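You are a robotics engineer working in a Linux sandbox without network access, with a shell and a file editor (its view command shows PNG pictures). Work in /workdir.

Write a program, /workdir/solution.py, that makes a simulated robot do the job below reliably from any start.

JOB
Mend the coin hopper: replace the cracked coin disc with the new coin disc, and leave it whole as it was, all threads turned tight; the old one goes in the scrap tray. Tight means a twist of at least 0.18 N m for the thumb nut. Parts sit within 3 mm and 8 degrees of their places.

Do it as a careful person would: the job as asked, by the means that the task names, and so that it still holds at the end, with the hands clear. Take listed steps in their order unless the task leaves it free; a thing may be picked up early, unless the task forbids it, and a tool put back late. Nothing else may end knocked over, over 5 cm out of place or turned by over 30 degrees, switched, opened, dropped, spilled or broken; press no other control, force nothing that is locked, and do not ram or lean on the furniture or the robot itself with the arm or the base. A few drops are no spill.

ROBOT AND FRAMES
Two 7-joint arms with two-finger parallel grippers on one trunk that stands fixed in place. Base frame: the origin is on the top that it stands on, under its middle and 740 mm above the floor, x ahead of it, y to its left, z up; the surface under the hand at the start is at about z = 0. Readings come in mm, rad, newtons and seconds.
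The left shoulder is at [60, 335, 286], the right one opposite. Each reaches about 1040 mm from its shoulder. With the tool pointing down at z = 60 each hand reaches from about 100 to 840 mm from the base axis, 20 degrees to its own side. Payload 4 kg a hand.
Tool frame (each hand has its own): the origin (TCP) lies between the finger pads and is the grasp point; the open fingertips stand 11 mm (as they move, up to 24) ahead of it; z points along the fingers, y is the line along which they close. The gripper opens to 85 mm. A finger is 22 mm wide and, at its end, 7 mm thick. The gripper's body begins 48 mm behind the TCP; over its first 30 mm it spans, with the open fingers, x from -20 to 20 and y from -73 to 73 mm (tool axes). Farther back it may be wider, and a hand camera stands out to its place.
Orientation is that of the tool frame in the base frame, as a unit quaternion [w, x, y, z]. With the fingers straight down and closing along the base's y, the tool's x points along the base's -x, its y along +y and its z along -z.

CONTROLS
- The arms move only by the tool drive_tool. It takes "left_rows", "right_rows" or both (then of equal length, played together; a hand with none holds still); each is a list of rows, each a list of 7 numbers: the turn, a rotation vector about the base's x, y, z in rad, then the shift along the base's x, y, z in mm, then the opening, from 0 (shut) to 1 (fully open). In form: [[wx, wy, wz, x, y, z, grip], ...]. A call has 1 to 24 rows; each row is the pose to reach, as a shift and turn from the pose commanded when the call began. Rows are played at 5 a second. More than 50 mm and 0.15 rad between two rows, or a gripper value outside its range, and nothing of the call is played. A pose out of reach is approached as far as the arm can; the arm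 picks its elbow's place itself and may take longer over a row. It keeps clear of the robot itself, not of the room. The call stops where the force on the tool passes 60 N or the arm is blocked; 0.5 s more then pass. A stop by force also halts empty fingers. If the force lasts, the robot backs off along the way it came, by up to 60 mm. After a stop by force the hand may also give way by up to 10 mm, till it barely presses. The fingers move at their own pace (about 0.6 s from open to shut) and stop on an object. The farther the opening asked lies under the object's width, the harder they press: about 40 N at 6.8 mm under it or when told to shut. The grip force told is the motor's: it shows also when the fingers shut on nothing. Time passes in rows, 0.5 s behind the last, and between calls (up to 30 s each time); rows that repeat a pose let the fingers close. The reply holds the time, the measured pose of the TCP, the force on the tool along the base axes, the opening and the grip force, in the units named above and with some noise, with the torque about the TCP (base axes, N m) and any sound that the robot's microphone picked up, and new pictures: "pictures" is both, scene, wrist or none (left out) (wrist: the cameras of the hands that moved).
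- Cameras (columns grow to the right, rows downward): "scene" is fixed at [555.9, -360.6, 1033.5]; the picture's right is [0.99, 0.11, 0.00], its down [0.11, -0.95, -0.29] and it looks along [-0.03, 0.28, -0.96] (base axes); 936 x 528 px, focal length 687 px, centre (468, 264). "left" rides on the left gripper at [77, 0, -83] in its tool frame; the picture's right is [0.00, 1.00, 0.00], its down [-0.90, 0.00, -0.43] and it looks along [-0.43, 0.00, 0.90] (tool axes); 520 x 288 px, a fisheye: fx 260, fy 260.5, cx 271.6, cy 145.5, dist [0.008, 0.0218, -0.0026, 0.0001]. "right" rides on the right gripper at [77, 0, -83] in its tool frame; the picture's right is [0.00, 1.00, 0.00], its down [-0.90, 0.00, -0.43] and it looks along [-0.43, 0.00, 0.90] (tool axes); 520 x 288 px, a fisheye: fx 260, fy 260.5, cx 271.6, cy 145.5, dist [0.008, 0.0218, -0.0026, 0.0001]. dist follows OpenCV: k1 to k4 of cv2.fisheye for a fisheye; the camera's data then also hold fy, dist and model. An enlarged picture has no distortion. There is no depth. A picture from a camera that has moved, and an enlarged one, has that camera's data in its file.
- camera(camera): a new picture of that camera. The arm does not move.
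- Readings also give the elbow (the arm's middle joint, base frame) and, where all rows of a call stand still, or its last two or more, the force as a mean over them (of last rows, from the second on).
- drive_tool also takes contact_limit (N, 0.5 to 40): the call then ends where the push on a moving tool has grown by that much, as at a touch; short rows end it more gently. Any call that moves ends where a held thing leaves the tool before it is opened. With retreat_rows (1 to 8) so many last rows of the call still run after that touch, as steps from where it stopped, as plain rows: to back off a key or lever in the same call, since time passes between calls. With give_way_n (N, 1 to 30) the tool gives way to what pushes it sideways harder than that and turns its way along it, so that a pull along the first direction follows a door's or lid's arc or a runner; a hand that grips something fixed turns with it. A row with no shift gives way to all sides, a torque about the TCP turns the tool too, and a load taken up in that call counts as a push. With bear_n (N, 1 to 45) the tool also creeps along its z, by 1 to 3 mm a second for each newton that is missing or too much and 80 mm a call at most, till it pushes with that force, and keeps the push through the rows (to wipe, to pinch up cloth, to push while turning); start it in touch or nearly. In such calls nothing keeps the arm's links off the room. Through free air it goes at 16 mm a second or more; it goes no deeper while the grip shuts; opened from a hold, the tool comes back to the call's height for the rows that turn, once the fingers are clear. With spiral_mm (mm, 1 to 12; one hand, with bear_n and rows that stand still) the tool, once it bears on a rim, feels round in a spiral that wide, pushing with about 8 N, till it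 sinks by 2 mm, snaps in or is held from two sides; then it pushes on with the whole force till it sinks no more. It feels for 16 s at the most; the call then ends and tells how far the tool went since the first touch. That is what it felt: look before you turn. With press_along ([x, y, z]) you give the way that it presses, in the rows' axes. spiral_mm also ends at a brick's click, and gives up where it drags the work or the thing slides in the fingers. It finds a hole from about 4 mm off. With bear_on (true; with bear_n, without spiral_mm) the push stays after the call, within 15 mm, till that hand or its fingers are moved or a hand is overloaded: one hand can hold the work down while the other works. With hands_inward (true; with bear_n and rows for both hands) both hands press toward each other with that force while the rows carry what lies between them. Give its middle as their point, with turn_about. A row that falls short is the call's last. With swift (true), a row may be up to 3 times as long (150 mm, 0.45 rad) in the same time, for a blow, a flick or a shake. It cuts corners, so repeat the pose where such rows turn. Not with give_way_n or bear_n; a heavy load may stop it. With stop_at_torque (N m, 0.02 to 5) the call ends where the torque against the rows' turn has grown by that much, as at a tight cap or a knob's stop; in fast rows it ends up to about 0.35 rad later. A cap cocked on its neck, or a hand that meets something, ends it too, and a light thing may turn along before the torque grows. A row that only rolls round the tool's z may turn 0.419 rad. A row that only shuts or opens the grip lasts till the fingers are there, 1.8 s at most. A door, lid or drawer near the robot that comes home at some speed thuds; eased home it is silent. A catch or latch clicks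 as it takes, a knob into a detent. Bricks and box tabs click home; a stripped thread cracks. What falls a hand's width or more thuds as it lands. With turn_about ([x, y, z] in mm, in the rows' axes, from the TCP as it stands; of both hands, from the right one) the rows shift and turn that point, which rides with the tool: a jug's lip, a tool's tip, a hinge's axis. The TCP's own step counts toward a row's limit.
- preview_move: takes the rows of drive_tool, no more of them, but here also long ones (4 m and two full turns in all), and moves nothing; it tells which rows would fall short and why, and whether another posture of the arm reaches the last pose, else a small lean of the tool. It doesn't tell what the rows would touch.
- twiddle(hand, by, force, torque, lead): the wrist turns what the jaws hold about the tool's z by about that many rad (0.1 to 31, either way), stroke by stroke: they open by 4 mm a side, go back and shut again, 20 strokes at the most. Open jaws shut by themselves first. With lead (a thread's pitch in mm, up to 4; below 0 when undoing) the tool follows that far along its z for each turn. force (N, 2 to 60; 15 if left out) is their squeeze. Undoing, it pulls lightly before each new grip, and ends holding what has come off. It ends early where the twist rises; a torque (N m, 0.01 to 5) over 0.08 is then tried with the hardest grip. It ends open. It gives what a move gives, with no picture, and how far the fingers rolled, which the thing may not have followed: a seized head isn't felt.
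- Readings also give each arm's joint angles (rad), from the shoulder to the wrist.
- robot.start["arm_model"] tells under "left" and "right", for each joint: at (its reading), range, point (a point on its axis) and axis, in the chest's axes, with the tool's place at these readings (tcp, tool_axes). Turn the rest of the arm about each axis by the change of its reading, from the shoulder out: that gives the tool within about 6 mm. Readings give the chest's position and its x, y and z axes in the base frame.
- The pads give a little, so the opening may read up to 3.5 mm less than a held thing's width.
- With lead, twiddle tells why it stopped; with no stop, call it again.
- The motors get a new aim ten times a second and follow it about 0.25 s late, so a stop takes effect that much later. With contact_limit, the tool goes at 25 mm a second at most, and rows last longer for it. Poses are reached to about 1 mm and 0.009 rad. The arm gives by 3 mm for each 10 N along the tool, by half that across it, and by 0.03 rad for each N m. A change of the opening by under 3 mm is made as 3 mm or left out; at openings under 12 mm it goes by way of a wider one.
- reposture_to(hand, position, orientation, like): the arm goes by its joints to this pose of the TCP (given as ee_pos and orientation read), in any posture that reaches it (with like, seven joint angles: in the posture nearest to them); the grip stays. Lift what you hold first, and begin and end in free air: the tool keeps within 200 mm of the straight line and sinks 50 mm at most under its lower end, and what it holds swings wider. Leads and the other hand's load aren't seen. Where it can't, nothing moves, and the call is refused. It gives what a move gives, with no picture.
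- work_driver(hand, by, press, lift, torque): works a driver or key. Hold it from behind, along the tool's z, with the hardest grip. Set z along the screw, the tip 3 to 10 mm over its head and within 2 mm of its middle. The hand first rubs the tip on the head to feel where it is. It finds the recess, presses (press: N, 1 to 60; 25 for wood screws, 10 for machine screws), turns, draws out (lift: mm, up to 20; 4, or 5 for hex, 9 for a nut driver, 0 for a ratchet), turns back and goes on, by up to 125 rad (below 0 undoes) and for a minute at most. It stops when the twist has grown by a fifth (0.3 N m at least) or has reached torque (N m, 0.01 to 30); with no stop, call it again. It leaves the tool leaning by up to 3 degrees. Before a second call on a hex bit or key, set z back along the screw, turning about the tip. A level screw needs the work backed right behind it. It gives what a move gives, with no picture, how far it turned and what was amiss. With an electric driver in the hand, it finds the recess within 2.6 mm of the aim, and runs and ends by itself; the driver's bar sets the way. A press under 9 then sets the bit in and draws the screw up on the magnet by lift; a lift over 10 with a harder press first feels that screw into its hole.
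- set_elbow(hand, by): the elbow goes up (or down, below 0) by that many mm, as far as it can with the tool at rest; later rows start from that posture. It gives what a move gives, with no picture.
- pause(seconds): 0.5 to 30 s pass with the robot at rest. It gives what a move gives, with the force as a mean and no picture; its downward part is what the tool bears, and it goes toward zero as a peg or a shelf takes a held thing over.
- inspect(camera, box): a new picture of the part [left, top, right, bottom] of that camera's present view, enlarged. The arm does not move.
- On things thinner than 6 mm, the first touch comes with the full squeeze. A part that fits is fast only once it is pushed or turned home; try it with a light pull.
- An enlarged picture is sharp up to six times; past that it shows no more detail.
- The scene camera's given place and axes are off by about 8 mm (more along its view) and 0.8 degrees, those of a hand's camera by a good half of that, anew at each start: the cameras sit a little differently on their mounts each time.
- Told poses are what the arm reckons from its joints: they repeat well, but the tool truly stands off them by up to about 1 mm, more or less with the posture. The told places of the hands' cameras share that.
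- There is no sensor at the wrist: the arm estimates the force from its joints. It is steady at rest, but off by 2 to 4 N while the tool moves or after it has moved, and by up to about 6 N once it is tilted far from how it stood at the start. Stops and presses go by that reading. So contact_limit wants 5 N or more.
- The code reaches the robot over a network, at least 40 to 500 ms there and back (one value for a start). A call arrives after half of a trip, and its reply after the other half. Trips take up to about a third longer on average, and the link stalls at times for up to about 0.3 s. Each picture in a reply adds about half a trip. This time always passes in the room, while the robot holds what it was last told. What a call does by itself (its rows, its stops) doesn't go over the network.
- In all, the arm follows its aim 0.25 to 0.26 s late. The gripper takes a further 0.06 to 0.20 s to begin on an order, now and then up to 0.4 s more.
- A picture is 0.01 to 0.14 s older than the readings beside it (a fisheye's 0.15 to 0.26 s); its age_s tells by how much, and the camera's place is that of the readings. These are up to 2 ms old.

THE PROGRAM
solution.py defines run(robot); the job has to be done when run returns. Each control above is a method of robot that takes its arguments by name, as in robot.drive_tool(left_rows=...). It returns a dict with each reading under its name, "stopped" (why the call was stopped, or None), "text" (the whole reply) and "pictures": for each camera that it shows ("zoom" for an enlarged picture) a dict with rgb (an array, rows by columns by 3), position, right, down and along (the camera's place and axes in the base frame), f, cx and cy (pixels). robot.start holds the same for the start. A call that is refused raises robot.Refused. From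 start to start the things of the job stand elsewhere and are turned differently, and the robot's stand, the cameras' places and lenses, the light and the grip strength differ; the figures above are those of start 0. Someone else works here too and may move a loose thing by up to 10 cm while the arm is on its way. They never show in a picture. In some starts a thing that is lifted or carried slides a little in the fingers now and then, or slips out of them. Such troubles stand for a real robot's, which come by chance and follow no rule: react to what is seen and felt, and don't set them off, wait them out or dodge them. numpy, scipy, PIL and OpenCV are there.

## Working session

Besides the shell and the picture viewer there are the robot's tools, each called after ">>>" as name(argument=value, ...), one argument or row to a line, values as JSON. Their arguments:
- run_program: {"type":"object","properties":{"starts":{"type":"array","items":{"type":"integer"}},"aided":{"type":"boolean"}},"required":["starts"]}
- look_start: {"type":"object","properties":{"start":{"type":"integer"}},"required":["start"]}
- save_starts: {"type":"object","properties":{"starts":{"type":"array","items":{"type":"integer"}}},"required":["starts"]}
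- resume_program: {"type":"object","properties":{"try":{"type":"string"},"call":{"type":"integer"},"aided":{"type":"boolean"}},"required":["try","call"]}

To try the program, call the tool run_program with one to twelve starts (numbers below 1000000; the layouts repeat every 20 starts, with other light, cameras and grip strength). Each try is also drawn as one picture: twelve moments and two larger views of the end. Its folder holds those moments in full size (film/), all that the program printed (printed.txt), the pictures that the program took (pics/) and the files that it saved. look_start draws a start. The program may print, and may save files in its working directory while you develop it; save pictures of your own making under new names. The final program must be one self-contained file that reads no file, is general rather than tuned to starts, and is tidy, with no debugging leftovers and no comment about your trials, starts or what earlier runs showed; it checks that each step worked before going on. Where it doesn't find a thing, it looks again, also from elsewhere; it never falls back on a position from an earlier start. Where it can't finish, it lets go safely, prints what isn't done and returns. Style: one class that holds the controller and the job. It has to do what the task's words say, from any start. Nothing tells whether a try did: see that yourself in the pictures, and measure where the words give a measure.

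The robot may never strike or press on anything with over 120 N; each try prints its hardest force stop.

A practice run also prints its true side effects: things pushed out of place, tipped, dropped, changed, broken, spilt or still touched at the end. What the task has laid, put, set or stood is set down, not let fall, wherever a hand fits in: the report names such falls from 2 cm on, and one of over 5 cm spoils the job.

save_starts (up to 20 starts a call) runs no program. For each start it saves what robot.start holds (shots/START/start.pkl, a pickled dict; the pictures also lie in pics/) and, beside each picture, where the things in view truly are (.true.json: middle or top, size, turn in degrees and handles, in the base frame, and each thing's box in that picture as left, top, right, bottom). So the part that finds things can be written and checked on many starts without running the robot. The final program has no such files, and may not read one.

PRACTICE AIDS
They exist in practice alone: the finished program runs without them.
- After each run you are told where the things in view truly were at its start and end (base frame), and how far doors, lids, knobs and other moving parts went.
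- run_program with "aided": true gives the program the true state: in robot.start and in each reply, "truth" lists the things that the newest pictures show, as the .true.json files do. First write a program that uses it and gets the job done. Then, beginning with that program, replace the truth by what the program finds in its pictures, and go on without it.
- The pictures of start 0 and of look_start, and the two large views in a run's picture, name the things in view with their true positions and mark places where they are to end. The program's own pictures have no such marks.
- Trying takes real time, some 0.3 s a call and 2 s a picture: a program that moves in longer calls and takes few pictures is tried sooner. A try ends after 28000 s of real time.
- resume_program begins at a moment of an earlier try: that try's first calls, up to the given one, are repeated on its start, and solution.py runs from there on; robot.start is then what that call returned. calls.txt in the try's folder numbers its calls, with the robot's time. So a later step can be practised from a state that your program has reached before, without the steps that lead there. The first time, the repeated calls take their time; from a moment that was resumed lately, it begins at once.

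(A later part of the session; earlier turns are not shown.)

```bash
cd /workdir && cat src/30_vision.py src/40_arm.py
```

```text
# ---------------------------------------------------------------- pictures

def make_view(picture, correction=ORIGIN):
    """A picture with its camera; the correction is the camera's true pose in the told one."""
    told = np.eye(4)
    told[:3, :3] = Rotation.from_matrix(
        np.column_stack([picture[axis] for axis in ("right", "down", "along")])).as_matrix()
    told[:3, 3] = picture["position"]
    return Record(rgb=cv2.GaussianBlur(np.float32(picture["rgb"]), (0, 0), 0.7), told=told,
                  pose=told @ correction, dist=picture.get("dist"), hidden=[],
                  focal=np.array([picture["f"], picture.get("fy", picture["f"])]),
                  centre=np.array([picture["cx"], picture["cy"]]) - 0.5)


def project(view, points, camera=None):
    local = carry(inv(view.pose if camera is None else camera), points)
    if view.dist is None:
        flat = local[..., :2] / np.maximum(local[..., 2:], 1e-3)
    else:
        angle = np.arctan2(norm(local[..., :2], axis=-1, keepdims=True), local[..., 2:])
        flat = unit(local[..., :2]) * angle * np.polyval([*view.dist[::-1], 1], angle ** 2)
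    return flat * view.focal + view.centre


def inside(view, pixels, margin=2):
    size = np.array(view.rgb.shape[1::-1])
    return ((pixels >= margin) & (pixels <= size - 1 - margin)).all(-1)


def sample(image, pixels):
    """Interpolated values at an array (rows, columns, 2) of pixels; zero outside the image."""
    return cv2.remap(image, np.float32(np.clip(pixels, -9, 9999)), None, cv2.INTER_LINEAR)


def pixels_per_mm(view, point):
    return view.focal[0] / norm(point - view.pose[:3, 3])


def contours(solid, camera):
    """The edges along which a drum turns away from a camera, if that sees it from the side."""
    towards = unit(carry(solid.inverse, camera))
    if not solid.drum or abs(towards[2]) > 0.7:
        return []
    side, along = solid.half[0] * unit(np.cross(UP, towards)), solid.half[1] * UP
    return [line(*carry(inv(solid.inverse), [point - along, point + along]), spacing=0.7)
            for point in (side, -side)]


def facing(edges, towards):
    """Which edges show from a direction in their own axes."""
    turned = edges[:, 6:] * towards
    return (turned[:, :2].sum(1) > 0) | (turned[:, 2] >= 0)


def visible_edges(view, shape, pose, every=1):
    """The rows of a shape's edges that face the camera and that nothing covers."""
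    camera = view.pose[:3, 3]
    sides = [side for solid in shape.solids for side in contours(solid, carry(inv(pose), camera))]
    edges = np.vstack([shape.edges, *sides])[::every]
    points = carry(pose, edges[:, :3])
    towards = unit(camera - points)
    rays = points[:, None] + towards[:, None] * np.geomspace(1.5, 110, 40)[:, None]
    depths = np.minimum(np.arange(30, 190, 3), norm(points - camera, axis=1)[:, None] - 1.5)
    clear = (distance(shape.solids, carry(inv(pose), rays)).min(1) > -0.2) \
        & (distance(view.hidden, camera - towards[:, None] * depths[..., None]).min(1) > 0.5)
    return edges[facing(edges, towards @ pose[:3, :3]) & clear]


def edge_normals(view, edges, pose):
    """Where edges fall in the picture, and the directions across them there."""
    pixels = project(view, carry(pose, edges[:, :3]))
    along = unit(project(view, carry(pose, edges[:, :3] + 0.2 * edges[:, 3:6])) - pixels)
    return pixels, np.column_stack([-along[:, 1], along[:, 0]])


def edge_field(view, blur):
    """Edge directions as complex numbers of the doubled angle, alike for weak and strong edges."""
    rgb = cv2.GaussianBlur(view.rgb, (0, 0), max(0.4, blur / 3))
    slope = (cv2.Sobel(rgb, -1, 1, 0) + 1j * cv2.Sobel(rgb, -1, 0, 1)) / 8
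    power = (np.abs(slope) ** 2).sum(2)
    field = (slope ** 2).sum(2) / (power + 4 * np.median(power) + 6)
    return cv2.GaussianBlur(np.float32(np.dstack([field.real, field.imag])), (0, 0), blur)


def search(view, shape, poses, offsets, step, count=3, apart=0):
    """The poses, each tried at all offsets, at which a shape's edges lie best on the picture's."""
    if not len(offsets):
        return []
    centre = poses[0][:3, 3] + offsets.mean(0)
    field = edge_field(view, max(0.7, 0.45 * step * pixels_per_mm(view, centre)))
    scores = np.zeros((len(poses), len(offsets)))
    for row, pose in zip(scores, poses):
        middle = shifted(pose, offsets.mean(0))
        edges = visible_edges(view, shape, middle, len(shape.edges) // 160 + 1)
        if len(edges) < 10:
            continue
        doubled = (edge_normals(view, edges, middle)[1] @ [1, 1j]) ** 2
        for first in range(0, len(offsets), 4000):
            points = carry(pose, edges[:, :3]) + offsets[first:first + 4000, None]
            values = sample(field, project(view, points))
            row[first:first + 4000] = (values[..., 0] @ doubled.real
                                       + values[..., 1] @ doubled.imag) / len(edges)
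    best = []
    for _ in range(count):
        which, where = np.unravel_index(scores.argmax(), scores.shape)
        if scores[which, where] < 0 and best:
            break
        best.append(shifted(poses[which], offsets[where]))
        akin = np.array(poses)[:, :3, 2] @ poses[which][:3, 2] > 0.992
        scores[np.ix_(akin, norm(offsets - offsets[where], axis=1) < max(apart, 1.6 * step))] = -1
    return best


def find_edges(view, pixels, normals, reach):
    """How far along its normal the nearest clear edge lies from each pixel, and its strength."""
    steps = np.arange(-math.ceil(reach) - 2, math.ceil(reach) + 2.1, 0.5)
    across = pixels[:, None] + normals[:, None] * steps[:, None]
    aside = 1.5 * (normals @ [[0, 1], [-1, 0]])[:, None]
    left, middle, right = (sample(view.rgb, across + k * aside) for k in (-1, 0, 1))
    colour = (left + middle + right) / 3
    slope = norm(colour[:, 2:] - colour[:, :-2], axis=2)
    slope = np.maximum(slope - 0.25 * norm(left - right, axis=2)[:, 1:-1], 0)
    before, here, after = slope[:, :-2], slope[:, 1:-1], slope[:, 2:]
    steps = steps[2:-2]
    merit = np.sqrt(here) * ((here >= before) & (here > after)) * np.exp(-(steps / reach) ** 2)
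    index = np.arange(len(pixels)), merit.argmax(1)
    bend = before[index] - 2 * here[index] + after[index]
    fine = np.clip(0.25 * (before[index] - after[index]) / np.minimum(bend, -1e-6), -0.5, 0.5)
    return steps[index[1]] + fine, here[index] * (merit[index] > 0)


def fit(view, shape, pose, freedom, reach=2.5):
    """Pull a shape onto the picture's edges.

    freedom gives the spread allowed in each of the six ways that the shape may shift and turn.
    The result holds the pose, how much of the shape is shown, and the share of that which the
    picture bears out.
    """
    freedom = np.array([*freedom[:5], freedom[5] if shape.period else 1e-5])
    scale = pixels_per_mm(view, pose[:3, 3])
    state = np.zeros(6)

    def posed(values):
        return pose @ motion(values * freedom)

    for width in reach * np.array([1, 1, 0.6, 0.4, 0.25, 0.15, 0.1, 0.1]):
        width = max(2.0, width * scale)
        edges = visible_edges(view, shape, posed(state))
        pixels, normals = edge_normals(view, edges, posed(state))
        shown = inside(view, pixels, width + 3)
        if shown.sum() < 15:
            return Record(pose=pose, share=0.0, shown=0.0)
        edges, pixels, normals = edges[shown], pixels[shown], normals[shown]
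        away, strength = find_edges(view, pixels, normals, width)
        slopes = np.column_stack([
            ((project(view, carry(posed(state + nudge), edges[:, :3])) - pixels) * normals).sum(1)
            for nudge in np.eye(6) * 1e-3]) * 1e3
        change = np.zeros(6)
        for spread in (0.7, 0.4, 0.3):
            miss = (away - slopes @ change) / (spread * width)
            weight = strength ** 2 / (strength ** 2 + 25) / (1 + miss ** 2) ** 2 / width ** 2
            change = np.linalg.solve(slopes.T @ (slopes * weight[:, None]) + np.eye(6),
                                     slopes.T @ (away * weight) - state)
        state += change
    good = (np.abs(away - slopes @ change) < max(0.8, 0.2 * scale)) & (strength > 2.0)
    expected = facing(shape.edges, (0.2, 0.3, 1)).sum()
    return Record(pose=posed(state), share=good.mean(), shown=len(edges) / expected)


def colour_mask(view, colour):
    """Where a wide picture has a colour, judged against the grey of the table."""
    hue, saturation, value = cv2.split(cv2.cvtColor(
        view.rgb / np.float32(np.median(view.rgb.reshape(-1, 3), axis=0) + 1), cv2.COLOR_RGB2HSV))
    if colour == "white":
        return np.float32((saturation < 0.25) & (value > 1.15))
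    middle, spread, least, most = {"blue": (210, 30, 0.3, 1), "yellow": (48, 18, 0.52, 1),
                                   "red": (0, 18, 0.35, 1), "tan": (38, 22, 0.2, 0.58)}[colour]
    return np.float32((np.abs(wrap(hue - middle, 360)) < spread)
                      & (saturation > least) & (saturation <= most))


def turned_copies(shape, pose, spread=TURN):
    """A pose turned about its upright, finely enough for a search, up to spread either way."""
    span = min(spread, shape.period / 2)
    count = math.ceil(span * min(shape.radius, 150) / shape.step / 1.4)
    return [pose @ frame(yaw=span * k / max(count, 1))
            for k in range(-count, count + (span < shape.period / 2 or not count))]


def tumbled_copies(shape, pose):
    """A pose leaning about the thing's middle: any way if it is round, else as it can rest."""
    middle = frame(shape.height / 2 * UP)
    level = frame((pose @ middle)[:3, 3], math.atan2(pose[1, 0], pose[0, 0]))
    postures, leans = (0,), grid(TURN / 2, 0.17)
    if shape.period:
        postures, leans = shape.postures, grid(30 / shape.radius, 8 / shape.radius)
    return [level @ motion([0, 0, 0, roll, 0, 0]) @ motion([0, 0, 0, *lean]) @ inv(middle)
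            for roll in postures for lean in leans]


def locate(view, shape, pose, reach, freedom):
    """The best fit of a shape within some reach of a pose; a round one keeps its spin.

    An arm knows its pose only to a millimetre, so even a lying thing is fitted with a little
    play, and then set back on what it lies on.
    """
    step = max(min(shape.step, 2), 1.5 / pixels_per_mm(view, pose[:3, 3]))
    if freedom is TUMBLED:
        guesses, count, pull = tumbled_copies(shape, pose), 30, max(1.3 * step, shape.radius / 13)
    else:
        depths = 8 * np.arange(-round(freedom[2] / 5), round(freedom[2] / 5) + 1)
        guesses = [shifted(pose, depth * unit((pose - view.pose)[:3, 3])) for depth in depths]
        count, pull = 3, 1.3 * step
    poses = [turned for guess in guesses
             for turned in turned_copies(shape, guess, reach / min(shape.radius, 100))]
    starts = [pose] + search(view, shape, poses, grid(reach, step), step, count)
    best = max((fit(view, shape, start, freedom, pull) for start in starts),
               key=lambda result: (result.share - 0.4) * result.shown)
    if freedom is LYING:
        best.share *= abs((best.pose - pose)[2, 3]) < 3.5
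        best.pose = grounded(view, shape, best.pose, lowest(shape, pose), pose[:3, 2])
    if not shape.period:
        best.pose = swung(shifted(pose, (best.pose - pose)[:3, 3]), best.pose[:3, 2])
    return best


def coloured_places(view, thing, places, others):
    """Those places at which a wide picture has a thing's colour, and no other thing explains it.

    A small thing that is lost may show any outline, so its place has to be near a patch's middle.
    """
    shape, mask = thing.shape, colour_mask(view, thing.shape.colour)
    for other in others:
        if other is not thing and bulk_of(other) and other.shape.colour in (shape.colour, None):
            pixels = project(view, carry(other.pose, other.shape.edges[:, :3]))
            cv2.fillConvexPoly(mask, cv2.convexHull(np.int32(np.clip(pixels, -9999, 9999))), 0)
    size = 0.4 * shape.radius * pixels_per_mm(view, places.mean(0))
    amount = cv2.GaussianBlur(mask, (0, 0), size)
    if thing.lost and thing.kind != "bowl":
        amount *= amount > 0.7 * cv2.dilate(amount, np.ones((2 * int(size) + 3,) * 2))
    pixels = project(view, places + UP * shape.height / 2)
    found = np.concatenate([sample(amount, some[None])[0]
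                            for some in np.array_split(pixels, len(pixels) // 30000 + 1)])
    return places[found > shape.tint]


def in_sight(view, places, solids):
    """Those places that the camera looks down on, and that none of the solids hides from it."""
    starts, gone = places + 10 * UP, np.zeros(len(places))
    rays = view.pose[:3, 3] - starts
    for _ in range(20):
        room = distance(solids, starts + unit(rays) * gone[:, None]) - 5
        gone = np.minimum(gone + np.maximum(room, 0), norm(rays, axis=1))
    return places[(room > 1) & (unit(rays)[:, 2] > 0.22)]


def grounded(view, shape, pose, floor=0, up=UP):
    """A pose slid along the line of sight till it rests on a floor; level, if it nearly is."""
    middle = frame(0.7 * shape.height * UP)
    if norm(pose[:3, 2] - up) < 0.12:
        pose = swung(pose @ middle, up) @ inv(middle)
    sight = (pose @ middle - view.pose)[:3, 3]
    return shifted(pose, sight * (floor - lowest(shape, pose)) / sight[2])


def solve_hand_eye(sightings, guess, shape):
    """The camera's true pose in its told one, and the pose of a thing seen from several sides.

    Each sighting is a told camera pose and the pose of the thing in that camera's axes.
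    """
    middle = frame((0, 0, 0.75 * shape.height))
    lean_error = max(0.0015, 0.15 / shape.radius)

    def thing(values):
        return shifted(guess @ frame(yaw=values[8]), (*values[6:8], 0))

    def misses(values):
        rows = [values[:3] / 5, values[3:6] / 0.008]
        for told, relative in sightings:
            seen, wanted = told @ motion(values[:6]) @ relative @ middle, thing(values) @ middle
            rows += [(seen - wanted)[:3, 3] / 0.25, turn_between(wanted, seen) / lean_error]
        return np.concatenate(rows)

    result = least_squares(misses, np.zeros(9), x_scale=[1] * 3 + [0.01] * 3 + [1, 1, 0.01])
    return motion(result.x[:6]), thing(result.x), np.abs(result.fun[6:]).max()


# ---------------------------------------------------------------- the arm's build
# A hand's coordinates are the bearing and distance of the TCP from the shoulder, its height, the
# roll of the tool (zero with the hand camera outward) and the tool's lean about its x and y.

def poses_at(arm, coordinates):
    bearing, radius, height, roll = coordinates[:, :4].T
    poses = np.tile(ORIGIN, (len(coordinates), 1, 1))
    poses[:, :3, :3] = (Rotation.from_rotvec(np.outer(bearing + roll, UP))
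                        * Rotation.from_rotvec(np.c_[coordinates[:, 4:], 0 * roll])).as_matrix()
    poses[:, :3, 3] = np.c_[arm.shoulder[0] + radius * np.cos(bearing),
                            arm.shoulder[1] + radius * np.sin(bearing), height]
    return poses @ DOWN


def coordinates_of(arm, poses):
    out = poses[:, :3, 3] - arm.shoulder
    bearing = np.arctan2(out[:, 1], out[:, 0])
    axes = poses @ DOWN
    yaw = np.arctan2(axes[:, 1, 0] - axes[:, 0, 1], axes[:, 0, 0] + axes[:, 1, 1])
    lean = (Rotation.from_rotvec(np.outer(-yaw, UP))
            * Rotation.from_matrix(axes[:, :3, :3])).as_rotvec()
    return np.c_[bearing, np.hypot(out[:, 0], out[:, 1]), poses[:, 2, 3], wrap(yaw - bearing),
                 lean[:, :2]]


def upright_poses(arm, points, rolls):
    """Poses with the fingers straight down: every point at every roll."""
    coordinates = coordinates_of(arm, np.array([frame(point) @ DOWN for point in points]))
    coordinates = np.repeat(coordinates, len(rolls), axis=0)
    coordinates[:, 3] = np.tile(rolls, len(points))
    return poses_at(arm, coordinates)


def elbow_circle(arm, poses):
    """The wrist, and the circle on which the elbow may lie: its middle, upward and side radius."""
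    wrist = poses[:, :3, 3] - HAND * poses[:, :3, 2]
    span = np.clip(norm(wrist - arm.shoulder, axis=1, keepdims=True), 150, UPPER_ARM + FOREARM - 1)
    axis = unit(wrist - arm.shoulder)
    along = (UPPER_ARM ** 2 - FOREARM ** 2 + span ** 2) / (2 * span)
    upward = unit(UP - axis * axis[:, 2:]) * np.sqrt(UPPER_ARM ** 2 - along ** 2)
    return wrist, arm.shoulder + axis * along, upward, np.cross(axis, upward)


def elbow_swing(arm):
    """By what angle the elbow has swung from the top of its circle, and the circle's radius."""
    _, middle, upward, sideways = elbow_circle(arm, arm.pose[None])
    out = arm.elbow - middle[0]
    return math.atan2(out @ sideways[0], out @ upward[0]), norm(upward)


def reach_left(arm, poses):
    """How far poses lie within the reach of the arm with its elbow up; joint angles count as mm.

    The elbow has to stay ahead of the shoulder: going round that winds its joints up.
    """
    wrist, middle, upward, _ = elbow_circle(arm, poses)
    span, upper_arm = norm(wrist - arm.shoulder, axis=1), middle + upward - arm.shoulder
    forearm, tool = unit(wrist - middle - upward), poses[:, :3, 2]
    hinge = unit(np.cross(forearm, tool))
    bend = np.arccos(np.clip((forearm * tool).sum(1), -1, 1))
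    twist = (hinge * unit(np.cross(upper_arm, forearm))).sum(1)
    roll = np.arccos(np.clip(-(hinge * poses[:, :3, 1]).sum(1), -1, 1))
    heading = unit((wrist - arm.shoulder)[:, :2])
    bearing = np.abs(np.arctan2(heading[:, 1], heading[:, 0]))
    ahead = (upper_arm[:, :2] * heading).sum(1)
    return np.min([span - 252, 730 - span, ahead - 20, 200 * (2.0 - bend), 200 * (bend - 0.2),
                   200 * (twist - 0.3), np.maximum(100 * (2.95 - roll), -1), 200 * (2.4 - bearing)],
                  axis=0)


def hand_balls(opening):
    """Balls that fill the hand, as rows of a middle in the tool's axes and a radius."""
    half, tip = opening / 2, fingertip(opening)
    sides = [(0, half + 3, tip - 9, 9), (0, half + 7, tip - 27, 12), (0, half + 17, tip - 47, 18),
             (0, 50, -58, 25), (55, 24, -152, 28)]
    middle = [(86, 0, -96, 23), (60, 0, -118, 18), (-38, 0, -110, 26), (0, 0, -85, 42)] \
        + [(0, 0, z, 47) for z in (-130, -190, -250, -310)]
    return np.vstack([np.repeat(sides, 2, axis=0) * np.tile([[1, 1, 1, 1], [1, -1, 1, 1]], (5, 1)),
                      middle])


def fingertip(opening):
    return np.interp(opening, [36, 60, FULL_OPENING], [FINGERTIP, 20, 11])


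def body_balls(arm, poses, opening, swings, load=()):
    """Balls that fill the hand, what it carries and the arm, with the elbow swung sideways."""
    local = np.vstack([hand_balls(opening), *[np.r_[point, 0] for point in load]])
    middles = [local[:, :3] @ poses[:, :3, :3].transpose(0, 2, 1) + poses[:, None, :3, 3]]
    wrist, middle, upward, sideways = elbow_circle(arm, poses)
    for swing in swings:
        elbow = middle + upward * math.cos(swing) + sideways * math.sin(swing)
        middles += [(elbow + (end - elbow) * share)[:, None]
                    for end, first in ((wrist, 0), (arm.shoulder, 0.2))
                    for share in np.linspace(first, 0.77, 4)]
    return np.concatenate(middles, axis=1), np.r_[local[:, 3], [48] * 8 * len(swings)]


def finger_blocks(tool, width):
    """The fingers, as they cover things from the hand camera."""
    half, tip = width / 2, fingertip(width)
    return [block(side, low, high) for side in (tool, tool @ frame(yaw=TURN / 2))
            for low, high in (((-11.5, half, tip - 38), (11.5, half + 8, tip + 0.5)),
                              ((-14, half + 3, -60), (14, half + 30, tip - 9)))]


def mast_solids():
    """The camera mast between the arms."""
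    return [drum(ORIGIN, 50, 0, 55), block(ORIGIN, (-115, -28, 50), (73, 28, 112)),
            rod((-20, 0, 110), (-200, 0, 930), 20), rod((-170, -90, 930), (-170, 90, 930), 70)]


def make_arm(name):
    shoulder = np.array(SHOULDER[name], float)
    return Record(name=name, shoulder=shoulder, side=-np.sign(shoulder[1]),
                  column=rod(shoulder * (1, 1, 0), shoulder, 62),
                  held=None, hold=None, opening=FULL_OPENING, calibrated=False)


def between(start, end, shares):
    """Poses on the straight way from one pose to another."""
    shift, turn = (end - start)[:3, 3], turn_between(start, end)
    turned = [motion([0, 0, 0, *turn * share]) @ start for share in shares]
    for pose, share in zip(turned, shares):
        pose[:3, 3] = start[:3, 3] + shift * share
    return turned


def leg_poses(arm, start, end):
    """Poses at a row's spacing on the way between two sets of hand coordinates."""
    change = np.abs(end - start)
    length = math.hypot(change[0] * max(start[1], end[1]), *change[1:3])
    turn = abs((end - start)[[0, 3]].sum()) + norm(change[4:])
    count = math.ceil(max(length / 42, turn / 0.13, change[3] / 0.2))
    return poses_at(arm, np.linspace(start, end, max(count, 1) + 1)[1:])


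def lifted(place, height):
    """Hand coordinates lifted to a height, and drawn in or out to stay within reach there."""
    if height < place[2] + 3:
        return place
    wrist = height + HAND - SHOULDER["left"][2]
    nearest = 35 + math.sqrt(max(FOREARM ** 2 - (UPPER_ARM - wrist) ** 2, 0))
    farthest = math.sqrt(722 ** 2 - wrist ** 2) + HAND * math.sin(norm(place[4:]))
    return np.r_[place[0], np.clip(place[1], nearest, farthest), height, place[3:]]


def ways(start, end):
    """Ways between two sets of hand coordinates, as their corners: straight, then ever higher."""
    yield [start, end]
    low, high = sorted((start[2], end[2]))
    levels = np.array([110, 140, 165, 200, 250, 320, 380])
    for height in (high, *levels[levels > high], *levels[(levels > low) & (levels < high)][::-1]):
        first, last = lifted(start, height), lifted(end, height)
        yield [start, first, last, end]
        for detour in (-70, 70, -150, 150):
            yield [start, first, (first + last) / 2 + (0, detour, 0, 0, 0, 0), last, end]
        for across, outward, _ in grid(25, 25) if height in (165, 250) else ():
            clear = start + (across / start[1], outward, 0, -across / start[1], 0, 0)
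            yield [start, clear, lifted(clear, height), last, end]
```

```bash
cd /workdir && sed -n 1,520p src/50_job.py
```

```text
class HopperRepair:
    """Holds the controller, what is known of the bench, and the steps of the job."""

    def __init__(self, robot):
        self.robot = robot
        self.things = make_things()
        self.cameras = {name: Record(lens=make_view(picture), correction=ORIGIN)
                        for name, picture in robot.start["pictures"].items()}
        self.arms = {name: make_arm(name) for name in SHOULDER}
        self.trunk = mast_solids() + [arm.column for arm in self.arms.values()]
        self.read(robot.start)
        for arm in self.arms.values():
            arm.mount, arm.aim = inv(arm.pose) @ self.cameras[arm.name].lens.told, arm.pose
        self.main = None
        self.snapped = False
        self.shunned = []

    # ------------------------------------------------------------ the job

    def run(self):
        things = self.things
        nuts = (things.first_nut, things.second_nut)
        steps = [("find the hopper", self.survey), ("calibrate the hand camera", self.prepare),
                 ("find the new disc and the tray", self.find_spares)]
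        steps += [(f"take off the {part.name}", self.take_off, part)
                  for part in (*nuts, things.bowl, things.cap, things.stirrer)]
        steps += [("lay the cracked disc in the scrap tray", self.scrap_old_disc)]
        steps += [(f"fit the {part.name}", self.put_on, part)
                  for part in (things.new, things.stirrer, things.cap, things.bowl, *nuts)]
        steps += [("clear the hands", self.withdraw)]
        for index, (title, step, *arguments) in enumerate(steps):
            try:
                self.attempt(title, step, arguments)
            except RuntimeError as trouble:
                self.let_go()
                print(f"Stopped: {trouble}. Not done:", "; ".join(s[0] for s in steps[index:]))
                return
        print("The hopper is mended.")

    def attempt(self, title, step, arguments):
        for number in range(7):
            try:
                if number:
                    self.recover()
                step(*arguments)
                print(f"Done: {title}.")
                return
            except (InterruptedError, self.robot.Refused) as trouble:
                print(f"Trouble: {trouble}.")
        raise RuntimeError(f"too many tries to {title}")

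    def survey(self):
        """Find the hopper and the leaflet, which also tells on which side the wall is."""
        hopper, leaflet = self.things.hopper, self.things.leaflet
        for roll in (None, 2.4, 0.8, -0.8, -2.4):
            for arm in self.arms.values() if roll else ():
                self.draw_in(arm, roll)
            views = {camera: self.picture(camera) for camera in ("scene", *self.arms)}
            for camera, view in views.items():
                if hopper.pose is None:
                    self.spot(hopper, camera, view, grid(600, 3) + (400, 0, 0))
            if hopper.pose is not None and self.spot_leaflet(views):
                if carry(inv(hopper.pose), leaflet.pose[:3, 3])[1] < 0:
                    hopper.pose = hopper.pose @ frame(yaw=TURN / 2)
                self.note_seats()
                return
        raise RuntimeError("the hopper or its leaflet can't be found")

    def note_seats(self):
        things = self.things
        offsets = {things.first_nut.name: STUD, things.second_nut.name: -STUD}
        for part in self.parts():
            part.seat = things.hopper.pose @ frame((offsets.get(part.name, 0), 0, SEAT[part.kind]))
            if part is not things.new:
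                part.pose, part.seated = part.seat, True

    def prepare(self):
        """Choose the arm for the hopper, and set the cameras right by what it measures there."""
        things = self.things
        if self.main is None:
            view = self.picture("scene")
            for thing in (things.new, things.tray):
                self.spot(thing, "scene", view, self.bench_places(thing))
            self.main = min(self.arms.values(), key=self.unfitness)
        before = things.hopper.pose
        self.park(self.other(self.main))
        self.calibrate(self.main, things.hopper)
        self.note_seats()
        if things.hopper.seen_by == "scene":
            slip, scene = things.hopper.pose @ inv(before), self.cameras["scene"]
            scene.correction = inv(scene.lens.told) @ slip @ scene.lens.told @ scene.correction
            for thing in (things.leaflet, things.new, things.tray):
                if thing.seen_by == "scene":
                    thing.pose = slip @ thing.pose

    def unfitness(self, arm):
        """How badly an arm is placed for the nuts, for the spares and for laying parts aside."""
        things = self.things
        cost = sum(self.stroke_plan(arm, nut)[1] for nut in (things.first_nut, things.second_nut))
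        for thing, penalty in ((things.new, 14), (things.tray, 7)):
            if thing.pose is not None:
                poses = upright_poses(arm, [thing.pose[:3, 3] + 80 * UP], np.arange(-2.4, 2.5, 0.8))
                cost += min(penalty, self.costs(arm, poses).min())
        places, solids = self.on_bench(grid(300, 30), 50), self.solids()
        handy = (distance(solids, places + 10 * UP) > 65) \
            & (distance(solids, places + 220 * UP) > 110) \
            & (np.abs(norm((places - arm.shoulder)[:, :2], axis=1) - 490) < 190)
        return cost + 60 / (5 + handy.sum())

    def find_spares(self):
        for thing in (self.things.new, self.things.tray):
            if thing.pose is None:
                self.find(thing, self.main)

    def take_off(self, part):
        """Lay a part aside, and also any that has fallen onto something."""
        arm = self.main
        if part.seated:
            self.set_aside(self.unseat(part), arm)
        for stray in self.parts():
            if not stray.seated and not lies_flat(stray.pose) and self.take(stray, [arm], TILTS):
                self.set_aside(arm, arm)

    def unseat(self, part):
        """Get a part off the hopper; gives the arm that then holds it."""
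        if part.kind == "nut":
            self.unscrew(part)
        elif not self.take(part, [self.main]) and not self.take(part, [self.main], TILTS):
            raise RuntimeError(f"the {part.name} is out of reach")
        return self.main

    def scrap_old_disc(self):
        """Bring the cracked disc to the tray; if need be, it is first handed on or stood up."""
        old = self.things.old
        for _ in range(5):
            arms = [self.main] if old.seated else self.arms.values()
            arm = self.take(old, arms, TILTS, self.tray_places())
            if arm is not None:
                self.lay_in_tray(arm)
            elif old.seated:
                self.set_aside(self.unseat(old), self.other(self.main))
            elif not self.lies_in_tray(old) and not self.bring_near(old):
                break
            if self.lies_in_tray(old):
                return
        raise RuntimeError("the cracked disc or the scrap tray is out of reach")

    def lay_in_tray(self, arm):
        """Set the held part down in the tray, looking before and after whether that has moved."""
        tray = self.things.tray
        for _ in range(3):
            self.bring_over(arm, self.tray_places(), 45)
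            if self.measure(tray, arm.name, 30):
                break
            self.find(tray, arm)
        else:
            raise InterruptedError("the scrap tray isn't where it was seen")
        self.set_down(arm, self.bring_over(arm, self.tray_places(), 45))
        if not self.measure(tray, arm.name, 8):
            self.find(tray, arm)

    def tray_places(self):
        return [self.things.tray.pose @ frame(shift + TRAY_FLOOR * UP, yaw)
                for shift in grid(8, 8) for yaw in np.arange(18) * TURN / 18]

    def over_tray(self, pose):
        return np.abs(carry(inv(self.things.tray.pose), pose[:3, 3])[:2]).max() < 50

    def lies_in_tray(self, part):
        return lies_flat(part.pose) and self.over_tray(part.pose)

    def put_on(self, part):
        yaws = np.arange(4 if part.kind == "disc" else 1) * TURN / 4
        seats = [part.seat @ frame(yaw=yaw) for yaw in yaws]
        if not part.fitted:
            self.fetch(part, [] if part.kind == "nut" else seats)
            if part.kind == "nut":
                self.start_nut(part)
            else:
                self.slide_on(part, seats)
            part.seated = part.fitted = True
        if part.kind == "nut":
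            self.tighten(part)
        self.check_seated(part)

    def fetch(self, part, seats):
        """Get a part upright into the main hand."""
        for _ in range(6):
            if self.take(part, [self.main], (0,), seats):
                return
            if not self.bring_near(part):
                break
        raise RuntimeError(f"the {part.name} is out of reach")

    def bring_near(self, part):
        """Lay a part handier, or else a neighbour that bars it; tells whether any arm could."""
        near = [each for each in self.parts() if each is part or not each.seated
                and not self.lies_in_tray(each) and distance(bulk_of(each), part.pose[:3, 3]) < 60]
        for each in sorted(near, key=lambda each: gap(each.pose, part.pose)):
            arm = self.take(each, self.arms.values(), TILTS)
            if arm is not None:
                self.set_aside(arm, self.main)
                return True
        return False

    def withdraw(self):
        self.travel(self.main, self.vantage(self.main, self.things.hopper.pose[:3, 3], 260))

    # ------------------------------------------------------------ fitting parts

    def slide_on(self, part, seats):
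        """Lower a held part over the spindle or the studs; if it hangs up, try a little aside."""
        arm = self.main
        seat = self.bring_over(arm, seats, self.entry_height(part) + 12)
        self.snapped = False
        for x, y, turn in 1.2 * np.vstack([np.zeros((2, 3)), np.eye(3), -np.eye(3)]):
            self.check_hold(arm, 0.2)
            if self.enter(arm, seat @ frame((x, y, 0), turn / part.shape.radius)):
                break
        else:
            raise InterruptedError(f"the {part.name} doesn't go down onto its seat")
        self.release(arm)
        part.seated = True
        if part.kind == "cap" and not self.snapped:
            self.snap_home(arm, part)

    def entry_height(self, part):
        """How far over its seat a part is free of what it sits on."""
        top = {"nut": STUD_TOP, "bowl": SEAT["cap"] + 19}.get(part.kind, PIN_TOP)
        return top - SEAT[part.kind]

    def enter(self, arm, seat):
        """Lower the held part onto its seat by feel, or else draw it back; tells whether it sits.

        The bowl isn't pressed to find its way in: held by its wall, it would tip.
        """
        part, goal = arm.held, seat @ inv(arm.hold)
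        top = STUD_TOP if part.kind in ("bowl", "nut") else PIN_TOP
        ready = raised(goal, top + 3 - seat[2, 3])

        def sits():
            return (arm.pose @ arm.hold - seat)[2, 3] < (3.5 if part.kind == "cap" else 2)

        self.settle(arm, ready, 0.35)
        self.lower(arm, raised(goal, -3), 7)
        for force in (10, 16):
            if not sits() and part.kind != "bowl":
                self.play(arm, [arm.aim] * 2, bear_n=force, spiral_mm=4, press_along=[0, 0, -1])
        if not sits():
            self.slide(arm, raised(ready, 10), 6, rest=1)
        return sits()

    def snap_home(self, arm, cap):
        """Press the cap home with shut fingertips, as that can take more than a grip holds."""
        touch = arm.aim.copy()
        touch[:3, 3] = cap.seat[:3, 3] + (cap.shape.height + FINGERTIP) * UP
        self.set_jaws(arm, 0)
        self.slide(arm, raised(touch, 10), rest=1)
        self.lower(arm, raised(touch, -4), 7)
        for force in (20, 32, 45):
            if not self.snapped:
                self.play(arm, [arm.aim] * 5, bear_n=force)
        self.slide(arm, raised(touch, HOVER - 16), 15)
        self.set_jaws(arm, cap.opening)
        if not self.snapped:
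            raise InterruptedError("the cap doesn't snap home")

    def check_seated(self, part):
        arm = self.main
        if gap(arm.pose, part.seat) > 170:
            self.travel(arm, self.vantage(arm, part.seat[:3, 3], 110))
        part.pose = part.seat
        if not self.measure(part, arm.name, 3, LOOSE):
            part.lost, part.seated, part.fitted = True, False, False
            raise InterruptedError(f"the {part.name} isn't seen on its seat")
        miss = (part.pose - part.seat)[:3, 3]
        if norm(miss[:2]) > 2.2 or miss[2] > 2 or lean_of(part.pose) > 0.07:
            part.fitted = part.kind == "nut"
            raise InterruptedError(f"the {part.name} doesn't sit right")

    # ------------------------------------------------------------ the thumb nuts

    def stroke_plan(self, arm, nut):
        """How far the hand may roll either way on a nut, and the cost; rolling swings the elbow."""
        plans = []
        for half in (1.6, 1.0, 0.6):
            poses = upright_poses(arm, [nut.seat[:3, 3] + 36 * UP], np.linspace(-half, half, 13))
            swing = 0.25 + 0.55 * half
            cost = self.costs(arm, poses, nut.opening, (-swing, swing), skip=self.assembly()).max()
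            plans.append((half, cost + 3 / half))
        return min(plans, key=lambda plan: plan[1])

    def grip_on_stud(self, nut, roll):
        """The hand turns a nut at one height all along its thread, just clear of the bowl."""
        height = SEAT["nut"] + THREAD_TURNS * PITCH + nut.tips + FINGERTIP
        return upright_poses(self.main, [(*nut.pose[:2, 3], height)], [roll])[0]

    def stroke(self, arm, nut, angle, opening, sink=None):
        """Set the jaws, then roll them about the nut's axis, along the thread's lead."""
        arm.opening = opening
        axis = frame(nut.seat[:3, 3])
        rise = PITCH * angle / TURN if sink is None else -sink
        off_axis = norm((arm.aim - axis)[:2, 3])
        count = math.ceil(abs(angle) / np.clip(1.2 / (off_axis + 0.1), 0.148, 0.4))
        return self.play(arm, [axis @ frame(rise * share * UP, angle * share) @ inv(axis) @ arm.aim
                               for share in (0, *np.arange(1, count + 1) / count, 1)])

    def swing_back(self, arm, nut, roll):
        """Let go of a nut on its stud and roll the open hand round it."""
        arm.opening = nut.opening
        now = self.coordinates(arm)[3]
        rolls = np.linspace(now, roll, math.ceil(abs(roll - now) / 0.4) + 1)
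        self.play(arm, [arm.aim] + [self.grip_on_stud(nut, each) for each in (*rolls, roll)])
        self.trim(arm)

    def holds_fast(self, arm):
        """Pull lightly at what the hand grips."""
        start, aim = arm.pose, arm.aim
        self.slide(arm, raised(aim, 6), 2.5, contact_limit=9)
        fast = (arm.pose - start)[2, 3] < 2.5
        if fast:
            self.slide(arm, aim)
        return fast

    def reach_for_nut(self, nut):
        """Bring the open fingers round a nut on its stud, with the hand midway in its roll."""
        arm = self.main
        self.travel(arm, raised(self.grip_on_stud(nut, 0), HOVER), nut.opening)
        if not self.measure(nut, arm.name, 4, LOOSE):
            raise InterruptedError(f"the {nut.name} isn't seen on its stud")
        nut.seat = frame((*nut.pose[:2, 3], SEAT["nut"]))
        nut.pose = raised(nut.seat, max(0, nut.pose[2, 3] - SEAT["nut"] - 0.6))
        self.descend(arm, self.grip_on_stud(nut, 0))

    def unscrew(self, nut):
        arm = self.main
        half = self.stroke_plan(arm, nut)[0]
        self.reach_for_nut(nut)
        while True:
            self.swing_back(arm, nut, -half)
            self.stroke(arm, nut, 2 * half, 0)
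            self.check_grip(arm, nut)
            nut.pose = raised(nut.pose, PITCH * 2 * half / TURN)
            turns = (nut.pose - nut.seat)[2, 3] / PITCH
            if turns > THREAD_TURNS - 0.3 and not self.holds_fast(arm):
                break
            if turns > THREAD_TURNS + 2:
                raise InterruptedError(f"the {nut.name} doesn't come off")
        arm.held, arm.hold, nut.seated = nut, inv(grip_on(nut, 0, 0)), False
        self.slide(arm, raised(arm.aim, 14))

    def start_nut(self, nut):
        """Set a held nut on its stud and turn it till the thread has taken."""
        arm = self.main
        half = self.stroke_plan(arm, nut)[0]
        rest = nut.seat[:3, 3] + THREAD_TURNS * PITCH * UP
        tool = upright_poses(arm, [rest], [0])[0]
        self.bring_over(arm, [frame(rest, yaw_of(tool @ arm.hold))], 24)
        self.stroke(arm, nut, half, 0, 0)
        self.check_hold(arm, 0.05)
        if not self.enter(arm, frame(rest, yaw_of(arm.pose @ arm.hold))):
            raise InterruptedError(f"the {nut.name} doesn't go onto its stud")
        for _ in range(3):
            self.stroke(arm, nut, -2 * half, 0, 1 + PITCH * 2 * half / TURN)
            if self.holds_fast(arm):
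                nut.pose, arm.held = frame(rest - UP * PITCH * 2 * half / TURN), None
                return self.set_jaws(arm, nut.opening)
            self.lower(arm, raised(arm.aim, -9), 7)
            self.stroke(arm, nut, 2 * half, 0, 0)
        raise InterruptedError(f"the thread of the {nut.name} doesn't take")

    def tighten(self, nut):
        """Run a nut down with a light grip, then turn it with the hardest till that slips."""
        arm = self.main
        half = self.stroke_plan(arm, nut)[0]
        if gap(arm.pose, self.grip_on_stud(nut, 0)) > 6:
            self.reach_for_nut(nut)
        tight_rounds = 0
        for _ in range(math.ceil((THREAD_TURNS + 3) * TURN / (2 * half))):
            left = (nut.pose - nut.seat)[2, 3]
            self.swing_back(arm, nut, half)
            if left > 0.1 * PITCH:
                self.stroke(arm, nut, -2 * half, nut.width - 5)
                self.check_grip(arm, nut)
                nut.pose = raised(nut.seat, max(0, left - PITCH * 2 * half / TURN))
                continue
            self.stroke(arm, nut, -2 * half, 0, 0)
            self.check_grip(arm, nut)
            tight_rounds += self.bears_twist(arm, nut)
            if tight_rounds == 2:
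                return self.slide(arm, raised(arm.aim, HOVER), rest=1)
        raise InterruptedError(f"the {nut.name} doesn't get tight")

    def bears_twist(self, arm, nut):
        """Whether a nut resists with more than the twist asked for.

        The twist is the torque that goes as the jaws open. It swings as the fingers ride over the
        nut's ribs, so it is tried at several places.
        """
        self.swing_back(arm, nut, 0.5)
        for _ in range(9):
            self.stroke(arm, nut, -0.11, 0, 0)
            gripping = arm.torque[2]
            self.set_jaws(arm, nut.opening)
            if gripping - arm.torque[2] > 1.2 * TIGHT:
                return True
        return False

    # ------------------------------------------------------------ picking and placing

    def take(self, part, arms, tilts=(0,), places=()):
        """Pick a part up so that it can be put at one of the places; gives the arm, if any can."""
        for _ in range(6):
            arm, grip = self.choose_grip(part, arms, tilts, places)
            if arm is None:
                return None
            expected = part.pose
            part.tried.append(part.pose @ grip)
            if not arm.calibrated:
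                self.calibrate(arm, part)
            self.travel(arm, raised(part.pose @ grip, HOVER), part.opening)
            if not self.measure(part, arm.name, 3 if part.seated else 14):
                if part.seated:
                    raise InterruptedError(f"the {part.name} isn't seen on the hopper")
                self.find(part, arm, lost=True)
            elif gap(expected, part.pose) < 10 and norm(turn_between(expected, part.pose)) < 0.2:
                break
        else:
            raise InterruptedError(f"the {part.name} isn't where it was seen")
        self.descend(arm, part.pose @ grip)
        self.set_jaws(arm, 0)
        self.check_grip(arm, part)
        arm.held, arm.hold, part.tried = part, inv(arm.pose) @ part.pose, []
        if part.seated:
            self.lift_off(arm, part)
        else:
            self.slide(arm, raised(arm.aim, 25 if part.pose[2, 3] < 2 else HOVER), 20)
        return arm

    def lift_off(self, arm, part):
        """Draw a part straight up from the hopper, noting exactly where it sat."""
        things = self.things
        if part is things.cap and gap(part.pose, part.seat) < 1.5:
            for mate in (things.new, things.old, things.stirrer, things.cap):
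                mate.seat = frame((*part.pose[:2, 3], SEAT[mate.kind]), yaw_of(mate.seat))
        start = arm.aim
        self.slide(arm, raised(start, 18), 4)
        part.seated = False
        self.slide(arm, raised(start, self.entry_height(part) + 14), 14)
        self.check_hold(arm, 0.6)

    def choose_grip(self, part, arms, tilts, places):
        """The handiest arm and grip; those that are like one tried in vain count as less handy."""
        best = (np.inf, None, None, part.jaws)
        skip = self.assembly() if part.seated else [part]
        lift = max(HOVER, self.entry_height(part) + 14 if part.seated else 0)
        for arm in arms:
            for tilt in tilts:
                grips = grips_from_above(part, part.pose, tilt, askew=len(tilts) > 1)
                if not len(grips):
                    continue
                jaws = part.opening, part.width = jaws_for(part, tilt)
                costs = self.dip_costs(arm, part.pose @ grips, part.opening, skip, lift) \
                    + 30 * max(abs(tilt), tilt ** 2) + 12 * (arm is not self.main) \
                    + 15 * sum(alike(part.pose @ grips, pose, 8) for pose in part.tried)
                if costs.min() >= best[0]:
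                    continue
                if len(places) > 4:
                    costs += self.place_costs(arm, part, inv(grips[0]), places).min()
                elif places:
                    costs += [self.place_costs(arm, part, inv(grip), places).min()
                              for grip in grips]
                number = self.cheapest(arm, raised(part.pose @ grips, HOVER),
                                       np.where(costs < best[0], costs, np.inf), part.opening)
                if number is not None:
                    best = (costs[number], arm, grips[number], jaws)
        part.opening, part.width = best[3]
        return best[1:3]

    def place_costs(self, arm, part, hold, places):
        on_hopper = places[0][2, 3] > 30
        skip = [part, *self.assembly()] if on_hopper else [part]
        lift = max(HOVER, self.entry_height(part) + 12 if on_hopper else 0)
        return self.dip_costs(arm, np.array(places) @ inv(hold), part.opening, skip, lift)

    def dip_costs(self, arm, poses, opening, skip, lift):
        """The cost of coming to each of some poses, straight down or along the fingers."""
        return np.max([self.costs(arm, each, opening, skip=skip)
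                       for each in (poses, backed(poses, 32), raised(poses, lift))], axis=0)

    def bring_over(self, arm, places, height, extra=0):
        """Carry the held part to some height over the handiest of some places, and tell which."""
        poses = np.array(places) @ inv(arm.hold)
        costs = self.place_costs(arm, arm.held, arm.hold, places) + extra \
            + 0.5 * np.abs(coordinates_of(arm, poses)[:, 3] - self.coordinates(arm)[3])
        number = self.cheapest(arm, raised(poses, height), costs, arm.opening)
        if number is None:
            raise InterruptedError(f"the {arm.held.name} can't be put down as it is held")
        self.travel(arm, raised(poses[number], height))
        return places[number]

    def set_aside(self, arm, taker):
        """Set the held part down on a free place of the bench, in easy reach of the next taker.

        A place where the part doesn't come to rest is shunned at the next try.
        """
        part = arm.held
        solids = [*self.solids([part]), *self.shunned,
                  block(self.things.tray.pose, (-63, -63, 0), (63, 63, 35))]
        points = self.on_bench(grid(500, 24), part.shape.radius + 50)
        cramped = crowding(distance(solids, points + 10 * UP) - min(part.shape.radius, 52))
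        points, cramped = points[cramped < np.inf], cramped[cramped < np.inf]
        way, inward = points - part.seat[:3, 3], (self.things.hopper.pose - part.seat)[:3, 3]
        away = norm(way, axis=1) / 60 + 5 * (unit(way)[:, :2] @ inward[:2] > 55) \
            + (np.maximum(0, 200 - distance(solids, points + 200 * UP)) / 60) ** 2
        for worker in (arm,) if taker is arm else (arm, taker):
            radius = norm((points - worker.shoulder)[:, :2], axis=1)
            poses = upright_poses(worker, points + (part.tips + FINGERTIP) * UP, (-1.2, 0, 1.2))
```

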